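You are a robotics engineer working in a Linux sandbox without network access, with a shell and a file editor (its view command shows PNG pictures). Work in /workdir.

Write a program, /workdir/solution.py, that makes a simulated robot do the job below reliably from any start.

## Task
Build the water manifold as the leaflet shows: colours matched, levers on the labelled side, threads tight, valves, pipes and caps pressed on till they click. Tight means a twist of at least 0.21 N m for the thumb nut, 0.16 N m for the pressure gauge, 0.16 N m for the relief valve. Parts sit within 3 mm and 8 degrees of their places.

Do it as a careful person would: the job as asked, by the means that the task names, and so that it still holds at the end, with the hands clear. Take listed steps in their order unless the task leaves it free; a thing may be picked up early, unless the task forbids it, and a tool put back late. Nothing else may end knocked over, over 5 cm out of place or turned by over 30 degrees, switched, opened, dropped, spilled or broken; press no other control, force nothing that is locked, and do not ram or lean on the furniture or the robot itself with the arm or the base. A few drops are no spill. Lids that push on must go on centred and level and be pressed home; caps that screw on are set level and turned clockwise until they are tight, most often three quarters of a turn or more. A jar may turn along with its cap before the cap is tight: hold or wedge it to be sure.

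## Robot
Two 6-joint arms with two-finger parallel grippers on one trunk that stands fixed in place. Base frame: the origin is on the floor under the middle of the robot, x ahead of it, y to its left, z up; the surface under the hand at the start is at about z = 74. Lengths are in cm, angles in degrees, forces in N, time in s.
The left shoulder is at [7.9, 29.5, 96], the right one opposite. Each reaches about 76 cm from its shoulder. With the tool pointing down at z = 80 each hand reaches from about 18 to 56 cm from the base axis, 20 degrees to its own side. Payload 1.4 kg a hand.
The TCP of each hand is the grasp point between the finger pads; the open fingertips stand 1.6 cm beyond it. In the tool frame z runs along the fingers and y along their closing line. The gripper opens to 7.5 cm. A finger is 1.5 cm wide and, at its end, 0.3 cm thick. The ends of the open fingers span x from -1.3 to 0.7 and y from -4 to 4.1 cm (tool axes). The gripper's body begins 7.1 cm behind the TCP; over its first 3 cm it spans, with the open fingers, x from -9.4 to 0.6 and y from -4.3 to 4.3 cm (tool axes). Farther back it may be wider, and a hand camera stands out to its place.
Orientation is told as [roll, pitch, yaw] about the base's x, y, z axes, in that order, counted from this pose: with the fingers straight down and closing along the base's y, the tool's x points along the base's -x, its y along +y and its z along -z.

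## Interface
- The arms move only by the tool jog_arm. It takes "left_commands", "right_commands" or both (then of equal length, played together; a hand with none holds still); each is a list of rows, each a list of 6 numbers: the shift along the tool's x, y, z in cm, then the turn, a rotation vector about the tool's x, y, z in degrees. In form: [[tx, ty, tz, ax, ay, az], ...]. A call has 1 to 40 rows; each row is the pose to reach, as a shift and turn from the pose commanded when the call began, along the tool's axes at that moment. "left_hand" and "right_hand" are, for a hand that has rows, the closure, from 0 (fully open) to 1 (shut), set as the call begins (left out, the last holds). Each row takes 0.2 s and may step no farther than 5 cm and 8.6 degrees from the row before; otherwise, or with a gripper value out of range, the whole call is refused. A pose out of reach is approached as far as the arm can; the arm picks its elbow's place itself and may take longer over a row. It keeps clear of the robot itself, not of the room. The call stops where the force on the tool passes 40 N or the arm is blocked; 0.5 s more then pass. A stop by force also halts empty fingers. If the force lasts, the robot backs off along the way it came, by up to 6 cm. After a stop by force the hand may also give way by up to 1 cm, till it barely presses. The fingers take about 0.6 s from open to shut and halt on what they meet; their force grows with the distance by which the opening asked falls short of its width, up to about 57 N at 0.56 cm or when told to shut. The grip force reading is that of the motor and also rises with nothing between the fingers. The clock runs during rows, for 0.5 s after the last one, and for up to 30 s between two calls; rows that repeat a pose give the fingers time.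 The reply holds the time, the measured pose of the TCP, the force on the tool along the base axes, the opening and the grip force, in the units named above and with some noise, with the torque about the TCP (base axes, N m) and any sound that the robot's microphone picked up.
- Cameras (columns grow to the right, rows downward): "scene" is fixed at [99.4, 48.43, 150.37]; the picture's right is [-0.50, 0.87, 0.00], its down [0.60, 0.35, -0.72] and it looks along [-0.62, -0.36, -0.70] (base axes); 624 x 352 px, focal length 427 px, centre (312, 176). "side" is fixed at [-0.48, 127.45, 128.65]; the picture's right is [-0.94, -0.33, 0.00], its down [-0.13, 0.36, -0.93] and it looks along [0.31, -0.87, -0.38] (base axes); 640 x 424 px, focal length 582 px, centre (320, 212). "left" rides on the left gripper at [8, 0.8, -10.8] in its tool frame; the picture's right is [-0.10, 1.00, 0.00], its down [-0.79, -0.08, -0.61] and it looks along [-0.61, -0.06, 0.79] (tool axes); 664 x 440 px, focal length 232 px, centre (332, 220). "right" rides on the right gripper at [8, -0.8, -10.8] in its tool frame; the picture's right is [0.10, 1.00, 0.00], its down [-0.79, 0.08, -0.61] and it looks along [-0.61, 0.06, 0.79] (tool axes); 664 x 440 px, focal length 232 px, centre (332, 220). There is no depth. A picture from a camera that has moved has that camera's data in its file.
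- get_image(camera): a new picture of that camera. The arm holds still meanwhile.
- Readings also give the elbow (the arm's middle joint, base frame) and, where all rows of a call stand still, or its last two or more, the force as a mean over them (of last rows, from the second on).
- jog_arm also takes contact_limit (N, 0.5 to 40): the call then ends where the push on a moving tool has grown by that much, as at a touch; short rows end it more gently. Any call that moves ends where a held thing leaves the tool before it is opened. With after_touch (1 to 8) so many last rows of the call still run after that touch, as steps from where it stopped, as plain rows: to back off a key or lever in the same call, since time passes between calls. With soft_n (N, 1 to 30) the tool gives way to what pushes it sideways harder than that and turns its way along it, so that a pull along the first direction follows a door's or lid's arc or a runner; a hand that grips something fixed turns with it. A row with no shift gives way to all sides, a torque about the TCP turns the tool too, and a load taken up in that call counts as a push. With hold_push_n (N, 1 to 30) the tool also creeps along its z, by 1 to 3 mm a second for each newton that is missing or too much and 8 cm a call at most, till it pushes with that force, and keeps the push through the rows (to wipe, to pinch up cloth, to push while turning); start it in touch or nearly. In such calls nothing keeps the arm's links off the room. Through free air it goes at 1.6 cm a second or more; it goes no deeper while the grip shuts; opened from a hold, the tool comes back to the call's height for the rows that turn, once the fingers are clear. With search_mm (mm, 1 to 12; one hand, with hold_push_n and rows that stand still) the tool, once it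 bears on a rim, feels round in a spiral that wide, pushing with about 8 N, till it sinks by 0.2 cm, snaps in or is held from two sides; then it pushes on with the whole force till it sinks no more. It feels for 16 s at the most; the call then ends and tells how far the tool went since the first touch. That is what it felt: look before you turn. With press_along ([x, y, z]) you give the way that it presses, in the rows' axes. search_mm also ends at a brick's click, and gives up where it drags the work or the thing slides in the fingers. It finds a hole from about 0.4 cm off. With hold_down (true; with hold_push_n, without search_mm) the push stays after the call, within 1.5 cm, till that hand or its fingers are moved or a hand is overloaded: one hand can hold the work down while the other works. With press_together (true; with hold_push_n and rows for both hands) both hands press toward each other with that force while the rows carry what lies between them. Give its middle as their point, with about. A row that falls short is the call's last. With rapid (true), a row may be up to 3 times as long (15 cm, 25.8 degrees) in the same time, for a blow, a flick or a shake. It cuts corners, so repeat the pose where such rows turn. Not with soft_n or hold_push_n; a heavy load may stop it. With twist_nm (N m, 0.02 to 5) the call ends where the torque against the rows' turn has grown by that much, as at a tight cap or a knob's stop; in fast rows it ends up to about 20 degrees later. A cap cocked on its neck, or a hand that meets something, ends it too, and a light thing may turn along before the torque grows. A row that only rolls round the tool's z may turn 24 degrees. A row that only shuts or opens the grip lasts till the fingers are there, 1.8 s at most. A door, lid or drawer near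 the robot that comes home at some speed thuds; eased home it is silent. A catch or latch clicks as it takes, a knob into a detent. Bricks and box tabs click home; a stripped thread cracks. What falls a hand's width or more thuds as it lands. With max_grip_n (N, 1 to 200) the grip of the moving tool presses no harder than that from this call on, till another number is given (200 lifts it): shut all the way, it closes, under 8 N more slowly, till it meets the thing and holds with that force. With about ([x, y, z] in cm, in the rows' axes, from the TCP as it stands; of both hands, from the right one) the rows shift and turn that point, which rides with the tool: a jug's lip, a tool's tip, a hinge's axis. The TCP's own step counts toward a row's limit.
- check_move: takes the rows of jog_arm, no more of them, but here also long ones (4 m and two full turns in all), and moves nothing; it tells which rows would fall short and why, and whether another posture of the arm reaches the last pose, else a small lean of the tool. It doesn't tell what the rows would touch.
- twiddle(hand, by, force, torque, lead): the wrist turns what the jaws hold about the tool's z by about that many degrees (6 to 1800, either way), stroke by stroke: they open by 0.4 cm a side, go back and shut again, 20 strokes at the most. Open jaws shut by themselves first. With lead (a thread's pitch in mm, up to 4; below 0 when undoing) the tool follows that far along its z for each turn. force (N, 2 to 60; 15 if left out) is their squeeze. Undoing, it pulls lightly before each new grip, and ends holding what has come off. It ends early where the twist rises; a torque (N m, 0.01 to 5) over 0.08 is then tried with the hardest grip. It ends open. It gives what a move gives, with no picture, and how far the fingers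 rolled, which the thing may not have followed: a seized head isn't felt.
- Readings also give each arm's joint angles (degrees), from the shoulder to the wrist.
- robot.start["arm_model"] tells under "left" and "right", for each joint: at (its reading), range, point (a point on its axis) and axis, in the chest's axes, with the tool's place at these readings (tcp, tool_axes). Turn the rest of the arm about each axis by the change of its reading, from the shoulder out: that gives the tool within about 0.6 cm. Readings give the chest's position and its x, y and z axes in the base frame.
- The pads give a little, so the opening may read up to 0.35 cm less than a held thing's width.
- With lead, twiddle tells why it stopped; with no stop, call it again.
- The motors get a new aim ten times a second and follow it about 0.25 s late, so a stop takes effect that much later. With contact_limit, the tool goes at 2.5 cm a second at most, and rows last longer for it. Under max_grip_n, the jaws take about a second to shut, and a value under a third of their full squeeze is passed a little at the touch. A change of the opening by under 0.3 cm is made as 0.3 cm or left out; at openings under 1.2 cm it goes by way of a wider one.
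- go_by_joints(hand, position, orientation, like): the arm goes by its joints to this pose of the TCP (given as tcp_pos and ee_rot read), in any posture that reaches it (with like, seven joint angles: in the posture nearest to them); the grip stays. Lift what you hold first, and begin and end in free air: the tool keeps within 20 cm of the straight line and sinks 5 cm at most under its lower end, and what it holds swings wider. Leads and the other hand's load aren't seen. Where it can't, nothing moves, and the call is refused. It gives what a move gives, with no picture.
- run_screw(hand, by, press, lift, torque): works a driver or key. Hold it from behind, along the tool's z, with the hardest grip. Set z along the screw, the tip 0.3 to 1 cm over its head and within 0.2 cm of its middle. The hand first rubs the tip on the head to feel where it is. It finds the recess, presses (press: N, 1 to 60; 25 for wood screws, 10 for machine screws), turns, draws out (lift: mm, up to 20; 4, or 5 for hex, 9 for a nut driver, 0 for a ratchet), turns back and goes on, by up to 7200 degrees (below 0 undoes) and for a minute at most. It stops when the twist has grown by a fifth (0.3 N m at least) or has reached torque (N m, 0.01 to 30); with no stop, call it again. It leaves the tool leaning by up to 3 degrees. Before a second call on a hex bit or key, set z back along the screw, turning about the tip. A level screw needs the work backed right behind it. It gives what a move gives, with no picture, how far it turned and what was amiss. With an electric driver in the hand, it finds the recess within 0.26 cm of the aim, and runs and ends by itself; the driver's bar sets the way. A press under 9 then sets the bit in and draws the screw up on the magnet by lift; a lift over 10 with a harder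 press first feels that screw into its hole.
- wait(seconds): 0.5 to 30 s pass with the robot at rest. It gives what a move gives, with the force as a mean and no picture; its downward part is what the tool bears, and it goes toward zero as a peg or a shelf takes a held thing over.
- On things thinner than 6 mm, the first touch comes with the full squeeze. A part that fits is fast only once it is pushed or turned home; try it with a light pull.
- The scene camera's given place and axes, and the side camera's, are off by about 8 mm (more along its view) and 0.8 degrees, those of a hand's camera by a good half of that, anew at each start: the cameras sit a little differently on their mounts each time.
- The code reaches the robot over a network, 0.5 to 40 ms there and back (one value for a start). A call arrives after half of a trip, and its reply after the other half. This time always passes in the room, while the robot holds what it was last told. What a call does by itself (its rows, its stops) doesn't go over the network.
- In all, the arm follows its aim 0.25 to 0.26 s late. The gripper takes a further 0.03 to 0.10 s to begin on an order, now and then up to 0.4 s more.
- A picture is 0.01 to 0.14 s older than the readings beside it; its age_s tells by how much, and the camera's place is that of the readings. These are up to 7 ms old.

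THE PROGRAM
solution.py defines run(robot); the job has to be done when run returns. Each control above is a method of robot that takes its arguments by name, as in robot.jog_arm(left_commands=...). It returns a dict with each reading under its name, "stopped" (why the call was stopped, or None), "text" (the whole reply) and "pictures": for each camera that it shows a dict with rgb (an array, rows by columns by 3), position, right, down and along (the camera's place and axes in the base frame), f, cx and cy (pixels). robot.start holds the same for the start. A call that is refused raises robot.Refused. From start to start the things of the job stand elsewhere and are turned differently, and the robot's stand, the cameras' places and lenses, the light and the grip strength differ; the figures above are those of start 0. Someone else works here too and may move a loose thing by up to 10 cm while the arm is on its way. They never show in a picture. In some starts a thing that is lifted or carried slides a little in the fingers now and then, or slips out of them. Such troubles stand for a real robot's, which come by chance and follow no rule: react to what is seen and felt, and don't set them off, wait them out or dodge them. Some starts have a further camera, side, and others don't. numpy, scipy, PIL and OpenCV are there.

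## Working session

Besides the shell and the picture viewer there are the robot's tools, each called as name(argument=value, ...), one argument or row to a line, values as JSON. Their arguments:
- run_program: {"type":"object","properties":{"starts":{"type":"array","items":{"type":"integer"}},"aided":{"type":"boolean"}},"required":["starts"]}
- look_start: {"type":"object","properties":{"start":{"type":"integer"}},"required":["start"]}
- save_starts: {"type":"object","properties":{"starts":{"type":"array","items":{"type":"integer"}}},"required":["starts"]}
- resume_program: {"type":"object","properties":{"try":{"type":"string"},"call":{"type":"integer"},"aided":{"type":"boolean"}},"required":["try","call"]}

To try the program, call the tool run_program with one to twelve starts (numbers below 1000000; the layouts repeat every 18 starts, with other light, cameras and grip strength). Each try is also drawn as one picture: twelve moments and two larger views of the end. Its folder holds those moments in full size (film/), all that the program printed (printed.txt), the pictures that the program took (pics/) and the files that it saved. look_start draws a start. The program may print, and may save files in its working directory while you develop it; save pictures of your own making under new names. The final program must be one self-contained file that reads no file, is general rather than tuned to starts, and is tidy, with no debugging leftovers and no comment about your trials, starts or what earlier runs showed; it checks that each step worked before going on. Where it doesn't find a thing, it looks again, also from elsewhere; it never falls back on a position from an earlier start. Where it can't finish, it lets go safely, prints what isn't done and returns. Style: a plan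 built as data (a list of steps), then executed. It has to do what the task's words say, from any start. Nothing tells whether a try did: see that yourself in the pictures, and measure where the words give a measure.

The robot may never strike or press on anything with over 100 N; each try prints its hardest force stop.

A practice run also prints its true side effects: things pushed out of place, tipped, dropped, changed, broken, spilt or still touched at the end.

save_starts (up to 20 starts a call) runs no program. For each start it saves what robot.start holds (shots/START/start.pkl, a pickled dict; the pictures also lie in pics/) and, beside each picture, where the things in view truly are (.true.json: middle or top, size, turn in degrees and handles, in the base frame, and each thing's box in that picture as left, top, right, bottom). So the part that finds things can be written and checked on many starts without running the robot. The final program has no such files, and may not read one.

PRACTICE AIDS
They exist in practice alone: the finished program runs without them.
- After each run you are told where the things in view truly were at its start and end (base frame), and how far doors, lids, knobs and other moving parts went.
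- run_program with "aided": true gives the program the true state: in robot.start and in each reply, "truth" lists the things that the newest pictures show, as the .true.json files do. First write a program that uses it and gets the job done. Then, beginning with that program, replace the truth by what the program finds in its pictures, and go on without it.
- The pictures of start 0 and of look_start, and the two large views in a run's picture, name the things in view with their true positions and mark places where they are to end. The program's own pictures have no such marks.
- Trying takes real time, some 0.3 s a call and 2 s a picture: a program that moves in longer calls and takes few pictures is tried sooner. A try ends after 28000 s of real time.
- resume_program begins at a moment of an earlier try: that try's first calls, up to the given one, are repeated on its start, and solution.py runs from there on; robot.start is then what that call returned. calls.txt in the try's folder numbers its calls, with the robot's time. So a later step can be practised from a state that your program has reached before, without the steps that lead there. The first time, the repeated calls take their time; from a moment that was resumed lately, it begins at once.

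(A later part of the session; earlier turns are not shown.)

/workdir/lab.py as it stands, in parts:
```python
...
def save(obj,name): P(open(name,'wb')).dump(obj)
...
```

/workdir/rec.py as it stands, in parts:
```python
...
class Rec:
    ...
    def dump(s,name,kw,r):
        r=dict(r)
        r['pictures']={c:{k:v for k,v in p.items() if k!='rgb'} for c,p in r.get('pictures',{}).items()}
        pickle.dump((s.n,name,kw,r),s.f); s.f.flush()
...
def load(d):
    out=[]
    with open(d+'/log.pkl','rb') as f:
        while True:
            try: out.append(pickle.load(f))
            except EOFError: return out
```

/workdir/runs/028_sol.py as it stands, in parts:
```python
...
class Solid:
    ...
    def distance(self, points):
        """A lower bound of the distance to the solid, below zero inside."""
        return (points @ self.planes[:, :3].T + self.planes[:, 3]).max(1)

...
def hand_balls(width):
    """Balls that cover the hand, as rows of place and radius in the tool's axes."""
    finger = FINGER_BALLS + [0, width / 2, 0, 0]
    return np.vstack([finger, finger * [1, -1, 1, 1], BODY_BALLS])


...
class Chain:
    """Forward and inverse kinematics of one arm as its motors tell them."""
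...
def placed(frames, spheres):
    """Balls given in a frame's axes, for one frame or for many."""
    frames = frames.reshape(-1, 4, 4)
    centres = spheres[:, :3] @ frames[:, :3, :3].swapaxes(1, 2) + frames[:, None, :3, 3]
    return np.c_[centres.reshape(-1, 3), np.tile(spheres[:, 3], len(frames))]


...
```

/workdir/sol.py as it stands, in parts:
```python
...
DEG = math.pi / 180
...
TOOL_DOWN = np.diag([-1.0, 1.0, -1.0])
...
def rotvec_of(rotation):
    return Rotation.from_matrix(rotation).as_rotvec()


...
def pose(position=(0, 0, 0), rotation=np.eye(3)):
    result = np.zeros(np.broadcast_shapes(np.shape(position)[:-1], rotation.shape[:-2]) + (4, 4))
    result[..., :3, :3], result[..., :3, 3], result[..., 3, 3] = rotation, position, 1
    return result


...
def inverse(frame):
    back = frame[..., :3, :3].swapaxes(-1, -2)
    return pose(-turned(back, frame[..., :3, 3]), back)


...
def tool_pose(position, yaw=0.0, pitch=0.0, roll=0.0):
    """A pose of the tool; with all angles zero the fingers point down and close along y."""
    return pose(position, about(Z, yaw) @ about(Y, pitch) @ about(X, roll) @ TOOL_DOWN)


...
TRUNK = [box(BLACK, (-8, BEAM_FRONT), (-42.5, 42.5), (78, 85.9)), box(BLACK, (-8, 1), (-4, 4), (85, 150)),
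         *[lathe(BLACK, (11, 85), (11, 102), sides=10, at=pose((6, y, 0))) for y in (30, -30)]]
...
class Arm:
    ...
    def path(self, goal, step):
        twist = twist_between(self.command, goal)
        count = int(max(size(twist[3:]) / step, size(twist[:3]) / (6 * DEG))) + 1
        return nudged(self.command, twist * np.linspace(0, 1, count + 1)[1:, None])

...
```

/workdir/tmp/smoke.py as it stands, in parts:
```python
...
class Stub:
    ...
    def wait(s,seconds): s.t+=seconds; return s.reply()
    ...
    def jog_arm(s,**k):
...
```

```bash
cd /workdir; W=170 ./lg 028_start44 309 350; echo ...; W=170 ./lg 028_start44 385 400;  echo ...; W=170 ./lg 028_start44 455 470; echo ...; W=170 ./lg 028_start44 525 585; cat zs.py; cat show.py | head -50
```

```text
[309] inspect [663, 659, 95] 877 [0.17 -0.23 0.08 -0.11 -0.13 0.14] mount 136 148 T(-1.3 -0.1 3.1 t0 y-90)
[309] checkpoint == thumb nut at the inlet end sim 404.6 rss 212
[309] carry thumb nut [24.95 35.88 75.24] 1.0 l w2.72 10>10
[313] track thumb nut 0.83 0.75 [0.01 0. -0. 0.06 0.19 0.06]
[317] track thumb nut 0.91 0.81 [0.01 0. -0. 0.03 -0. -0.04]
[322] down [0.07 -0.02 -0.12 0.01 -0.01 0.02] open 5.41 F[-1. 1. 0.]
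[323] shut 2.66 2.72 [0.07 -0.02 -0.1 -0.04 -0.02 -0. ]
[327] held 39 0.87 [-0.05 -0.06 0.24 -0.1 -0. -0.05] | other 45 [-0.04 0.02 0.2 -0.19 -0. 0.07] 2.66
[330] held 24 0.53 [-0.06 0.01 0.15 0.01 0. 0.02] | other 32 [-0.06 25.57 0.08 0.3 0.01 -0.15] 2.66
[330] mount 225 358 [-0.39 -0.3 -0.35 0.03 0.04 0.09]
[334] held 31 0.61 [0.03 -0.04 0.05 -0. -0. -0. ] | other 16 [0.05 20.12 0.13 0.28 -0.02 -0.04] 2.66
[334] mount 212 376 [0.21 -0.22 0.07 -0.03 0.17 0.11]
[337] step [0. 0.] [-0.19 -0.16 -0.13 -0.04 0.02 2.73] push -0.42 F[1. -0. 0.] T(0.0 15.3 5.2 t26 y144)
[338] step [0. 0.] [-0.31 -0.44 -0.07 0.08 -0.03 2.57] push 0.14 F[1. 0. 0.] T(0.1 15.2 5.1 t26 y144)
[339] step [0. 0.] [-0.41 -0.52 -0.2 0.09 -0.05 2.47] push 0.2 F[1. -1. 2.] T(0.1 15.2 5.0 t26 y144)
[340] step [0. 0.] [-0.41 -0.52 -0.13 0.1 -0.06 2.46] push 0.49 F[0. -0. 3.] T(0.1 15.2 5.0 t26 y144)
[341] step [0. 0.] [-0.52 -0.7 -0.12 0.11 -0.07 2.45] push 0.78 F[3. -1. 5.] T(0.1 15.2 5.0 t26 y144)
[342] step [0. 0.] [-0.54 -0.9 -0.11 0.1 -0.04 2.47] push 0.71 F[3. -2. 5.] T(0.1 15.2 5.0 t26 y144)
[343] step [0. 0.] [-0.54 -0.9 -0.09 0.11 -0.05 2.46] push 0.69 F[2. -1. 4.] T(0.1 15.2 5.0 t26 y144)
[344] step [0. 0.] [-0.76 -1.26 -0.14 0.07 -0.04 2.47] push 0.71 F[-0. -1. 4.] T(0.1 15.2 5.0 t26 y144)
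[345] step [0. 0.] [-0.77 -1.26 -0.12 0.07 -0.03 2.46] push 0.69 F[2. -1. 4.] T(0.1 15.2 5.0 t26 y144)
[346] step [-0.04 -0.02] [-0.77 -1.36 -0.14 0.1 -0.04 2.44] push 0.68 F[3. -2. 4.] T(0.1 15.2 5.0 t26 y144)
[347] step [0.02 -0.06] [-0.87 -1.35 -0.15 0.08 -0.06 2.43] push 0.69 F[1. -2. 5.] T(0.1 15.2 5.0 t26 y144)
[348] step [0.08 -0.01] [-0.87 -1.35 -0.23 0.08 -0.08 2.41] push 0.68 F[2. -1. 5.] T(0.1 15.2 4.9 t26 y144)
[349] step [0.07 0.07] [-0.87 -1.35 -0.22 0.08 -0.08 2.39] push 0.68 F[0. 0. 5.] T(0.1 15.2 4.9 t26 y144)
[350] step [-0.01 0.11] [-1.09 -1.71 -0.25 0.07 -0.07 2.41] push 0.71 F[4. -3. 5.] T(0.1 15.1 4.9 t26 y144)
...
[385] step [-0.28 -0.13] [-5.97 -1.54 -1.49 -0.05 -0.08 1.64] push 0.7 F[1. -6. 5.] T(0.0 15.0 4.4 t21 y142)
[386] step [-0.23 -0.2 ] [-6.1 -1.85 -1.21 -0.07 -0.07 1.64] push 0.69 F[3. -6. 4.] T(0.0 15.0 4.4 t20 y142)
[387] step [-0.17 -0.26] [-6.1 -1.86 -0.99 -0.07 -0.06 1.65] push 0.71 F[4. -6. 4.] T(0.0 15.0 4.4 t20 y142)
[388] step [-0.1 -0.3] [-6.02 -1.9 -0.5 -0.06 -0.03 1.63] push 0.68 F[3. -4. 6.] T(0.0 15.0 4.3 t20 y143)
[389] step [-0.02 -0.32] [-5.93 -2.02 -0.27 -0.05 -0. 1.64] push 0.71 F[0. -3. 4.] T(0.0 15.0 4.3 t21 y143)
[390] step [0.07 -0.31] [-5.65 -2.05 -0.07 -0.04 -0.01 1.65] push 0.71 F[-1. -1. 3.] T(0.0 15.0 4.3 t21 y143)
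[391] step [0.15 -0.29] [-5.03 -1.71 0.02 -0.03 -0.02 1.65] push 0.7 F[-2. -2. 4.] T(0.0 14.9 4.3 t21 y143)
[392] step [0.22 -0.24] [-4.71 -1.35 0.01 -0.02 -0.02 1.67] push 0.72 F[-3. -0. 4.] T(0.0 14.9 4.3 t21 y143)
[393] step [0.28 -0.18] [-4.39 -1.07 -0.11 -0.01 -0.07 1.68] push 0.72 F[-3. -1. 5.] T(0.0 14.9 4.3 t22 y143)
[394] step [0.32 -0.11] [-4.05 -0.42 -0.07 0.06 -0.09 1.68] push 0.7 F[-4. -1. 4.] T(0.0 14.9 4.3 t22 y143)
[398] held 26 0.51 [-0. -0.02 0.07 0.01 -0. -0. ] | other 15 [0.01 24.1 0.12 0.08 -0.01 0.38] 2.66
[398] mount 219 362 [0.22 -0.1 -0.06 -0. 0.16 0.12]
...
[455] step [0.07 -0.31] [-5.03 -1.39 -0.35 -0.07 -0.02 1.64] push 0.71 F[-2. -0. 4.] T(0.0 15.0 4.3 t20 y143)
[456] step [0.15 -0.29] [-4.62 -1.13 -0.31 -0.05 0. 1.65] push 0.71 F[-3. -1. 3.] T(0.0 15.0 4.3 t21 y143)
[457] step [0.22 -0.24] [-4.31 -0.97 -0.26 -0.03 -0.02 1.66] push 0.71 F[-4. 0. 4.] T(0.0 14.9 4.3 t21 y143)
[458] step [0.28 -0.18] [-3.97 -0.41 -0.22 -0.01 -0.04 1.66] push 0.71 F[-3. -0. 4.] T(0.0 14.9 4.3 t21 y143)
[459] step [0.32 -0.11] [-3.84 -0.03 -0.26 0.05 -0.09 1.66] push 0.71 F[-2. -2. 5.] T(0.0 14.9 4.3 t22 y143)
[463] held 34 0.67 [0.04 0.3 0.08 -0.02 -0.01 0. ] | other 12 [-0.05 25.08 0.04 0.23 0. 0.19] 2.66
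[463] mount 206 356 [0.15 -0.14 0.07 -0.06 0.15 0.16]
[466] held 29 0.57 [0.04 0.1 0.08 0. -0.01 0. ] | other 23 [-0.03 14.26 0.01 0.35 -0. -0.27] 2.66
[466] mount 222 369 [0.32 -0.23 -0.25 0.01 0.16 0.14]
[468] step [0. 0.] [-0.35 -0.04 0.26 0.03 -0.05 2.69] push -0.43 F[0. 0. 0.] T(0.1 15.2 5.2 t26 y145)
[469] step [0. 0.] [-0.36 -0.14 0.29 -0.02 -0.01 2.4 ] push 0.0 F[0. -1. 1.] T(0.0 15.2 5.0 t26 y145)
[470] step [0. 0.] [-0.36 -0.14 0.28 0.01 -0.02 2.38] push 0.28 F[-5. 1. 2.] T(0.1 15.2 5.0 t26 y145)
...
[525] TROUBLE thumb nut at the inlet end the thumb nut does not find its way in 
[529] held 16 0.31 [-0.06 0. -0.02 -0. 0.01 0.01] | other 20 [-0.01 0.37 0.09 0.34 -0. 0.07] 2.66
[532] step [0. 0.] [-0.03 -0.22 0.17 -0.01 -0.03 0.78] push -0.39 F[1. -1. 1.] T(-11.1 9.0 -0.2 t25 y12)
[533] step [0. 0.] [-0.03 -0.08 0.08 -0.04 -0.04 0.49] push 0.01 F[-2. 2. 4.] T(-11.1 9.0 -0.5 t25 y12)
[534] step [0. 0.] [-0.03 -0.22 0.17 -0.03 -0.03 0.48] push 0.29 F[-1. 2. 6.] T(-11.1 9.0 -0.5 t25 y12)
[535] step [0. 0.] [0.04 -0.15 0.11 -0.03 -0.03 0.46] push 0.57 F[-2. 1. 10.] T(-11.1 9.0 -0.5 t25 y12)
[536] sink [-0.03 -0.22 0.14 -0.03 -0.03 0.47] push 0.51 F[-2. 1. 8.] T(-11.1 9.0 -0.5 t25 y12)
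[541] checkpoint == thumb nut at the inlet end sim 624.0 rss 212
[541] carry thumb nut [28.67 8.81 74.8 ] 1.0 l w2.72 -20>-20
[548] track thumb nut 0.98 0.65 [0.03 0. -0. -0.05 0.17 0.28]
[549] down [0.18 0.34 -0.03 0.03 -0.04 -0.08] open 5.41 F[-0. 0. 2.]
[550] shut 2.69 2.72 [-0.18 0.01 -0.05 0.15 -0.12 0.12]
[554] held 45 0.98 [0.04 0.17 0.05 -0.04 -0. -0.01] | other 12 [0.11 19.66 -0.01 0.05 -0.01 0.28] 2.69
[557] held 44 0.98 [-0. 0.24 0.14 -0.01 -0.01 0.01] | other 14 [-0.04 19.9 -0.1 0.06 0.01 0.28] 2.69
[557] mount 141 199 [0.2 0. 0.07 -0.03 0.04 0.16]
[560] held 42 0.93 [0.03 0.19 0.05 -0.01 -0. 0.01] | other 13 [0.05 19.95 0.12 0.2 -0.01 0.03] 2.69
[560] mount 127 182 [0.25 0.04 0.08 0. 0.04 0.1 ]
[562] step [0. 0.] [0.35 0.06 -0.22 0.06 0.04 2.72] push -0.47 F[0. -0. 0.] T(0.1 15.2 6.1 t0 y-9)
[563] step [0. 0.] [0.3 -0.07 -0.16 0.02 0.07 2.4 ] push -0.02 F[0. -0. -0.] T(0.1 15.2 5.8 t0 y-9)
[564] step [0. 0.] [0.26 0.01 -0.13 0.07 -0.02 2.12] push 0.02 F[-1. 0. -0.] T(0.1 15.2 5.5 t0 y-9)
[565] step [0. 0.] [0.3 -0.08 -0.19 -0.04 -0.01 1.73] push -0.08 F[5. -1. -0.] T(0.0 15.2 5.1 t0 y-9)
[566] step [0. 0.] [0.25 0. -0.22 -0.08 -0.01 1.27] push -0.14 F[-0. 0. 2.] T(0.0 15.2 4.7 t0 y-9)
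[567] sink [0.17 -0.04 -0.25 -0.04 -0.03 0.82] push 0.34 F[0. 0. 3.] T(0.0 15.2 4.2 t0 y-9)
[568] sink [0.17 -0.04 -0.25 -0.02 -0. 0.8 ] push 0.78 F[-1. -0. 7.] T(0.0 15.2 4.2 t0 y-9)
[568] screw from -20 to 70 opening 3.69 height 0.8
[569] stroke 70 [0.15 0.22 -0.04 -0.15 -0.17 0.03] [-0.29 -0.44 0.02] 2.69 F[-9. 3. -0.] None T(0.0 15.2 4.2 t0 y-78)
[571] stroke 160 [0.08 0.16 0.09 -0.12 -0.07 -0.09] [-0.13 -0.18 0.07] 2.66 F[-5. -0. -2.] None T(0.0 15.2 4.2 t0 y-167)
[573] stroke 250 [-0.11 -0.04 0.2 -0.09 -0.06 -0.18] [-0.05 0.01 0.07] 2.66 F[-8. 2. 0.] None T(0.0 15.2 4.2 t0 y105)
[575] stroke 340 [0.02 0.09 -0.07 -0.11 -0.14 -0.09] [-0.16 -0.25 0.06] 2.62 F[-8. 4. 0.] None T(0.0 15.2 4.1 t0 y17)
[577] stroke 430 [-0.12 0.09 0.26 -0.12 -0.08 -0.03] [0. -0.03 0.07] 2.62 F[-4. 2. -2.] None T(0.0 15.2 4.1 t0 y-72)
[579] stroke 520 [0.16 -0.05 0.13 -0.04 -0.01 -0.02] [-0.09 -0.35 0.09] 2.53 F[-6. 3. -0.] None T(0.0 15.2 4.1 t0 y-155)
[581] stroke 610 [-0.06 0.16 0.43 -0.1 -0.02 -0.02] [0.2 0.06 0.15] 2.5 F[-4. -1. -2.] None T(0.0 15.2 4.0 t0 y117)
[583] stroke 700 [0.07 0.02 0.53 -0.05 0.05 -0.01] [0.18 0.14 0.09] 2.5 F[-3. -0. -2.] None T(0.0 15.2 4.0 t0 y28)
[585] stroke 790 [0.07 0.29 0.25 -0.11 -0.12 0.01] [0.16 0.04 0.1 ] 2.5 F[2. -2. -1.] None T(0.0 15.2 4.0 t0 y-62)
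"""./py zs.py run [first [count]] : tile the debug zooms"""
import sys,glob,dev,cv2
fs=sorted(glob.glob(glob.glob('/workdir/runs/'+sys.argv[1]+'*')[0]+'/z_*.png'))
a=int(sys.argv[2]) if len(sys.argv)>2 else 0; n=int(sys.argv[3]) if len(sys.argv)>3 else 6
fs=[f for f in fs if int(f[-8:-4])>=a][:n]; ims=[]
for f in fs:
    im=cv2.imread(f)[:,:,::-1].copy(); cv2.putText(im,f[-8:-4],(3,14),0,.5,(0,255,255),1); ims.append(im)
dev.grid(ims,2)
"""draw model outlines on shots"""
from sol import *
import dev
def draw(shot,bodies,scale=1,colour=(255,0,255),names=None):
    im=cv2.resize(shot.rgb,None,fx=scale,fy=scale,interpolation=cv2.INTER_CUBIC)
    for k,(solids,F) in enumerate(bodies):
        c=apply(F,solids[0].centre)
        if (c-shot.origin)@shot.camera[:3,2]<2: continue
        for s in solids:
            h=cv2.convexHull((shot.project(apply(F,s.corners))*scale*8-4).astype(np.int32))
            cv2.polylines(im,[h],True,colour,1,cv2.LINE_AA,3)
        if names: 
            u,v=shot.project(c)*scale
            if abs(u)<5000 and abs(v)<5000: cv2.putText(im,names[k],(int(u)+8,int(v)-8),0,.4,(0,255,255),1,cv2.LINE_AA)
    return im
def zoom(shot,bodies,p,half=4,out=330,colour=(255,0,255)):
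    im,pj=dev.crop(shot.camera,shot.rgb,p,half,out,shot.focal)
    for solids,F in bodies:
        for s in solids:
            P=apply(F,s.corners)
            if ((P-shot.origin)@unit(p-shot.origin)).min()<2: continue
            h=cv2.convexHull((pj(P)*8).astype(np.int32)); cv2.polylines(im,[h],True,colour,1,cv2.LINE_AA,3)
    return im
```

```bash
cd /workdir; cat rec.py; cat tmp/gap.py
```

```text
"""Recording wrapper used while developing."""
import pickle, numpy as np
class Rec:
    def __init__(s, robot):
        s.r=robot; s.Refused=robot.Refused; s.start=robot.start; s.f=open('log.pkl','wb'); s.n=0
        s.dump('start',{},robot.start)
    def dump(s,name,kw,r):
        r=dict(r)
        r['pictures']={c:{k:v for k,v in p.items() if k!='rgb'} for c,p in r.get('pictures',{}).items()}
        pickle.dump((s.n,name,kw,r),s.f); s.f.flush()
    def __getattr__(s,name):
        fn=getattr(s.r,name)
        def call(**kw):
            s.n+=1
            try: r=fn(**kw)
            except s.Refused as e:
                pickle.dump((s.n,name,kw,{'refused':str(e),'pictures':{}}),s.f); raise
            s.dump(name,kw,r); return r
        return call
def load(d):
    out=[]
    with open(d+'/log.pkl','rb') as f:
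        while True:
            try: out.append(pickle.load(f))
            except EOFError: return out
from lab import *
import lab,rec,glob
def at(run,n):
    cks=sorted(int(f.split('_')[-1][:-4]) for f in glob.glob(run+'/ck_*.pkl')); return load(f'{run}/ck_{max(c for c in cks if c<=n)}.pkl')[1]
def nearest(arm,sc,skip=(),top=3):
    """closest (gap, thing, ball in tool axes)"""
    B=hand_balls(arm.width); W=placed(arm.tool,B); out=[]
    things=[('trunk',TRUNK,sc.trunk),('plate',PLATE+STUDS,sc.plate),*[('leaflet',*b) for b in sc.leaflet],*[('tray',TRAY+PEGS[k],f) for k,f in sc.trays.items()],*[(p.kind.name,*p.body) for p in sc.parts if p not in skip]]
    for name,solids,F in things:
        for i,s in enumerate(solids):
            d=s.distance(apply(inverse(F),W[:,:3]))-W[:,3]; k=d.argmin(); out.append((round(float(d[k]),2),f'{name}{i}',B[k,:3].round(1).tolist()))
    k=(W[:,2]-W[:,3]).argmin(); out.append((round(float(W[k,2]-W[k,3]-TABLE),2),'table',B[k,:3].round(1).tolist()))
    return sorted(out)[:top]
def show_gaps(run,side,ns,skip=None):
    run='runs/'+run; job=at(run,ns[0]); arm=job.arms[side=='r']; L={x[0]:x for x in rec.load(run)}; lab._LOG[0]=open('/dev/null','w'); arm.held=None
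    for n in ns:
        r=L[n][3]
        if arm.side+'_tcp_pos' not in r: continue
        arm.take(r); sk=[p for p in job.scene.parts if skip and skip in p.kind.name and size(p.centre-arm.tool[:3,3])<4]
        print(n,arm.tool[:3,3],'lean',lean(arm.tool),'yaw',round(heading(arm.tool@pose(rotation=TOOL_DOWN))/DEG),'w',arm.width,nearest(arm,job.scene,sk),r[arm.side+'_ft_force'],r[arm.side+'_moment'],(r['stopped'] or '')[:50])
    return job,L
```

```bash
cd /workdir; cat > tmp/q.py <<'E'
import rec,glob,numpy as np
for run in sorted(glob.glob('runs/02[5-8]_start*')):
    try: L=rec.load(run)
    except Exception as e: continue
    for n,name,kw,r in L:
        if r and isinstance(r,dict) and 'out of reach' in r.get('text',''):
            side='left' if 'left_commands' in kw else 'right'
            t=[l for l in r['text'].split('\n') if 'reach' in l]
            print(run[5:],n,side,r[side+'_tcp_pos'],r[side+'_ee_rot'],r[side+'_joint angles'],t[0][:260])
E
./py tmp/q.py | cut -c1-420 | awk 'NR<4 || NR%2==0'
```

```text
028_start45 160 left [19.28, 30.06, 87.41] [0.2, 20.2, -30.5] [13.0, 3.7, 0.0, 133.4, 62.2, 96.1, -16.5] left hand out of reach, approached as far as the arm can: row 1 (row 1: the arm would meet the robot's body; short by 1.0 cm and 0.0 degrees)
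028_start45 166 left [18.98, 29.95, 87.44] [0.7, 19.9, 29.8] [-12.2, 3.0, 0.0, 133.9, 62.3, 84.7, 16.6] left hand out of reach, approached as far as the arm can: row 1 (row 1: the arm would meet the robot's body; short by 0.3 cm and 0.0 degrees)
028_start45 705 right [18.27, -33.37, 81.89] [4.4, 32.3, 7.9] [-6.7, 26.0, 0.0, 129.9, 56.4, 93.4, -12.3] right hand out of reach, approached as far as the arm can: row 5 (row 5: the arm would meet the robot's body; short by 1.9 cm and 1.0 degrees)
028_start45 711 right [18.26, -33.19, 86.68] [4.5, 32.6, 8.1] [-6.2, 18.0, 0.0, 127.0, 67.8, 93.2, -12.0] right hand out of reach, approached as far as the arm can: row 2 (row 2: the arm would meet the robot's body; short by 1.4 cm and 0.0 degrees)
028_start45 723 right [18.17, -32.92, 86.83] [4.7, 32.7, 8.6] [-5.5, 17.6, 0.0, 127.2, 68.1, 92.9, -11.9] right hand out of reach, approached as far as the arm can: row 2 (row 2: the arm would meet the robot's body; short by 1.0 cm and 0.0 degrees)
028_start45 735 right [18.15, -33.13, 86.79] [4.7, 32.9, 7.8] [-6.3, 17.9, 0.0, 127.0, 68.1, 93.0, -11.8] right hand out of reach, approached as far as the arm can: row 2 (row 2: the arm would meet the robot's body; short by 1.2 cm and 0.0 degrees)
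028_start45 747 right [18.1, -33.16, 86.9] [4.8, 32.6, 8.3] [-6.2, 17.3, 0.0, 127.3, 68.2, 93.1, -12.2] right hand out of reach, approached as far as the arm can: row 2 (row 2: the arm would meet the robot's body; short by 1.5 cm and 0.0 degrees)
028_start46 170 left [21.92, 35.9, 83.35] [2.3, -38.6, 89.3] [3.6, -10.2, 0.0, 152.0, 43.4, 128.3, 95.4] left hand out of reach, approached as far as the arm can: row 2 (row 2: the arm would meet the robot's body; short by 1.3 cm and 0.0 degrees)
028_start46 182 left [22.13, 36.33, 81.96] [-0.3, 1.1, 75.1] [-32.4, -1.3, 0.0, 145.8, 36.1, 89.0, 42.8] left hand out of reach, approached as far as the arm can: row 3 (row 3: the arm would meet the robot's body; short by 1.5 cm and 0.0 degrees)
```

```bash
cd /workdir; cp solution.py tmp/stub_solution.py; cat solution.py; cat > solution.py <<'E'
import sys,pickle,time
sys.path.insert(0,'/workdir')
from sol import *
def run(robot):
    out=[]; t0=time.time()
    def told(r,side): return pose(r[side+'_tcp_pos'],Rotation.from_euler('xyz',r[side+'_ee_rot'],degrees=True).as_matrix()@TOOL_DOWN)
    rng=np.random.default_rng(1)
    r0=robot.wait(seconds=1)
    cmd={s:told(robot.start,s) for s in ('left','right')}
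    for closure in (0.0,0.6):
        robot.jog_arm(left_commands=[[0]*6]*3,right_commands=[[0]*6]*3,left_hand=closure,right_hand=closure)
        for k in range(330 if closure==0 else 120):
            side='left' if k%2 else 'right'; sg=1 if k%2 else -1
            yaw,pitch,roll=rng.uniform(-100,100),rng.uniform(-25,50),rng.uniform(-8,8)
            y,z=rng.uniform(8,52)*sg,rng.choice([75.5,76.5,78,80,83,86,89])
            poses=[tool_pose((x,y,z),yaw*DEG,pitch*DEG,roll*DEG) for x in np.arange(31,11,-1.0)]
            steps=[inverse(cmd[side])@p for p in poses]
            rows=[[*map(float,s[:3,3]),*map(float,rotvec_of(s[:3,:3])/DEG)] for s in steps]
            try: text=robot.check_move(**{side+'_commands':rows})['text']
            except robot.Refused as e: text='REFUSED '+str(e)
            out.append((side,closure,np.array(poses),text))
            if time.time()-t0>900: break
    pickle.dump((out,robot.start['arm_model'],robot.start['chest position']),open('saved.pkl','wb'))
    print(time.time()-t0, out[0][3][:600])
E
```

```text
import sys; sys.path.insert(0,"/workdir")
import lab
def run(robot):
    lab.main(robot)
```

run_program(
  starts=[45],
  aided=true,
)

```text
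start 45: the program ran to its end; ended at 7 s after 453 calls; force stops 0; side effects: none; picture: runs/029_start45/film.png
truly, at the start (base frame, cm): mounting plate middle [35.5, -6.0, 76.7], turned -90.0 degrees; manifold bar middle [19.6, -6.5, 76.1], turned -88.0 degrees; spacer sleeve middle [19.2, 29.8, 75.5], turned 138.0 degrees; spacer sleeve middle [21.5, 20.5, 75.5], turned -90.0 degrees; thumb nut middle [26.8, 34.5, 75.2], turned 131.0 degrees; thumb nut middle [26.9, 27.6, 75.2], turned 153.0 degrees; blue lever valve middle [40.2, 37.3, 76.9], turned 115.0 degrees; blue pipe middle [38.5, -35.7, 77.8], turned -90.0 degrees; test cap middle [31.0, -30.1, 75.5], turned -90.0 degrees; red lever valve middle [46.1, 30.4, 75.0], turned -174.0 degrees; red pipe middle [33.3, -47.0, 75.3], turned -114.0 degrees; test cap middle [47.5, -44.2, 75.1], turned 162.0 degrees; white lever valve middle [37.5, 18.1, 76.9], turned -90.0 degrees; white pipe middle [38.5, -30.1, 77.8], turned -90.0 degrees; test cap middle [31.0, -41.3, 75.5], turned -90.0 degrees; green lever valve middle [32.6, 29.1, 75.4], turned 105.0 degrees
truly, at the end (base frame, cm): mounting plate middle [35.5, -6.0, 76.7], turned -90.0 degrees; manifold bar middle [19.6, -6.5, 76.1], turned -88.0 degrees; spacer sleeve middle [19.2, 29.8, 75.5], turned 138.0 degrees; spacer sleeve middle [21.5, 20.5, 75.5], turned -90.0 degrees; thumb nut middle [26.8, 34.5, 75.2], turned 131.0 degrees; thumb nut middle [26.9, 27.6, 75.2], turned 153.0 degrees; blue lever valve middle [40.2, 37.3, 76.9], turned 115.0 degrees; blue pipe middle [38.5, -35.7, 77.8], turned -90.0 degrees; test cap middle [31.0, -30.1, 75.5], turned -90.0 degrees; red lever valve middle [46.1, 30.4, 75.0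], turned -174.0 degrees; red pipe middle [33.3, -47.0, 75.3], turned -114.0 degrees; test cap middle [47.5, -44.2, 75.1], turned 162.0 degrees; white lever valve middle [37.5, 18.1, 76.9], turned -90.0 degrees; white pipe middle [38.5, -30.1, 77.8], turned -90.0 degrees; test cap middle [31.0, -41.3, 75.5], turned -90.0 degrees; green lever valve middle [32.6, 29.1, 75.4], turned 105.0 degrees
66.29519367218018 right hand would fall short: row 19, 20 (row 19: the arm would meet the robot's body; short by 1.3 cm and 0.0 degrees; no clear posture reaches the last pose from here; it does with the tool turned by [6.0, 11.0, -8.0] degrees about the base axes)
```

```bash
cd /workdir; cp tmp/stub_solution.py solution.py; cat > tmp/sc1.py <<'E'
from lab import *
import re,collections
out,model,chest=pickle.load(open('runs/029_start45/saved.pkl','rb'))
c=collections.Counter(); D=[]
for side,cl,poses,text in out:
    m=re.search(r'row (\d+): ([^;]*); short by ([\d.]+) cm and ([\d.]+)',text)
    if not m: c[text[:50]]+=1; continue
    c[m[2]]+=1
    if 'body' in m[2]: D.append((side,cl,poses[int(m[1])-1],int(m[1]),float(m[3]),float(m[4])))
print(c)
ch={s:Chain(model[s],np.array(chest)) for s in ('left','right')}
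pickle.dump((D,ch),open('tmp/sc.pkl','wb'))
beam=TRUNK[0]
rows=[]
for side,cl,P,row,short,deg in D:
    if row==1: continue
    g=[]
    for w in (7.5,3.0):
        B=hand_balls(w); W=placed(P,B); d=beam.distance(W[:,:3])-W[:,3]; g.append((d.min(),B[d.argmin(),:3]))
    e=Rotation.from_matrix(P[:3,:3]@TOOL_DOWN).as_euler('xyz',degrees=True)
    rows.append((cl,P[2,3],*P[:2,3],*e,short,deg,g[0][0],g[1][0],*g[0][1]))
rows=np.array(rows); np.save('tmp/sc.npy',rows)
for cl in (0,.6):
    for z in np.unique(rows[:,1]):
        r=rows[(rows[:,0]==cl)&(rows[:,1]==z)&(abs(rows[:,3])<40)]
        if len(r): print(cl,z,len(r),'gap open',np.percentile(r[:,9],[0,25,50,75,100]),'gap3',np.percentile(r[:,10],[0,25,50,75,100]),'short',np.percentile(r[:,7],[0,50,100]))
E
./py tmp/sc1.py
```

```text
Counter({"the arm would meet the robot's body": 358, 'every row is in reach': 34, 'joint 6 at its end (1 is at the shoulder)': 20, 'the arm would meet the other arm': 19, 'joint 4 at its end (1 is at the shoulder)': 19})
0 75.5 35 gap open [-2.88 -1.7  -1.26 -0.99 -0.07] gap3 [-2.88 -1.4  -0.15  0.24  0.66] short [0.3 0.8 1.2]
0 76.5 26 gap open [-2.52 -1.54 -1.01 -0.76 -0.42] gap3 [-2.52 -0.87 -0.08  0.46  0.9 ] short [0.3 0.6 1.2]
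0 78.0 27 gap open [-2.7  -1.57 -1.17 -0.95  0.02] gap3 [-2.7  -1.14 -0.25  0.09  0.7 ] short [0.4 0.7 1.3]
0 80.0 38 gap open [-1.8  -0.94 -0.78 -0.48  0.98] gap3 [-1.8  -0.39  0.06  0.56  1.57] short [0.3 0.8 1.3]
0 83.0 32 gap open [-0.87 -0.59 -0.39 -0.17  4.55] gap3 [-0.38  0.26  0.81  0.93  4.55] short [0.3  0.85 1.2 ]
0 86.0 23 gap open [-0.67 -0.55 -0.46 -0.29  5.03] gap3 [-0.25  0.35  0.89  1.42  5.17] short [0.4 0.8 1.3]
0 89.0 21 gap open [-0.33  1.    1.32  1.45  3.39] gap3 [-0.4   1.23  1.31  1.37  4.38] short [0.3 0.7 1.2]
0.6 75.5 16 gap open [-3.61 -2.64 -2.21 -1.42 -0.57] gap3 [-2.18 -1.87 -1.44 -1.14 -0.57] short [0.4  0.75 1.3 ]
0.6 76.5 14 gap open [-4.06 -2.88 -2.27 -1.76 -0.34] gap3 [-2.91 -1.88 -1.72 -1.46 -0.34] short [0.5  0.85 1.3 ]
0.6 78.0 11 gap open [-3.23 -2.9  -2.58 -1.39 -0.31] gap3 [-2.6  -1.78 -1.55 -1.36 -0.31] short [0.4 0.9 1.2]
0.6 80.0 9 gap open [-2.34 -2.19 -1.84 -1.37  1.36] gap3 [-1.27 -0.73 -0.65 -0.36  1.36] short [0.3 0.7 0.9]
0.6 83.0 17 gap open [-2.51 -1.91 -1.68 -0.91  3.18] gap3 [-1.65 -0.56 -0.35 -0.13  3.19] short [0.5 0.8 1.4]
0.6 86.0 8 gap open [-1.93 -1.32 -0.91 -0.55  1.88] gap3 [-1.76 -0.4  -0.34 -0.1   2.48] short [0.4  0.75 1.2 ]
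0.6 89.0 4 gap open [1.12 1.23 1.31 1.35 1.39] gap3 [1.25 1.29 1.32 1.34 1.36] short [0.4 0.9 1.3]
```

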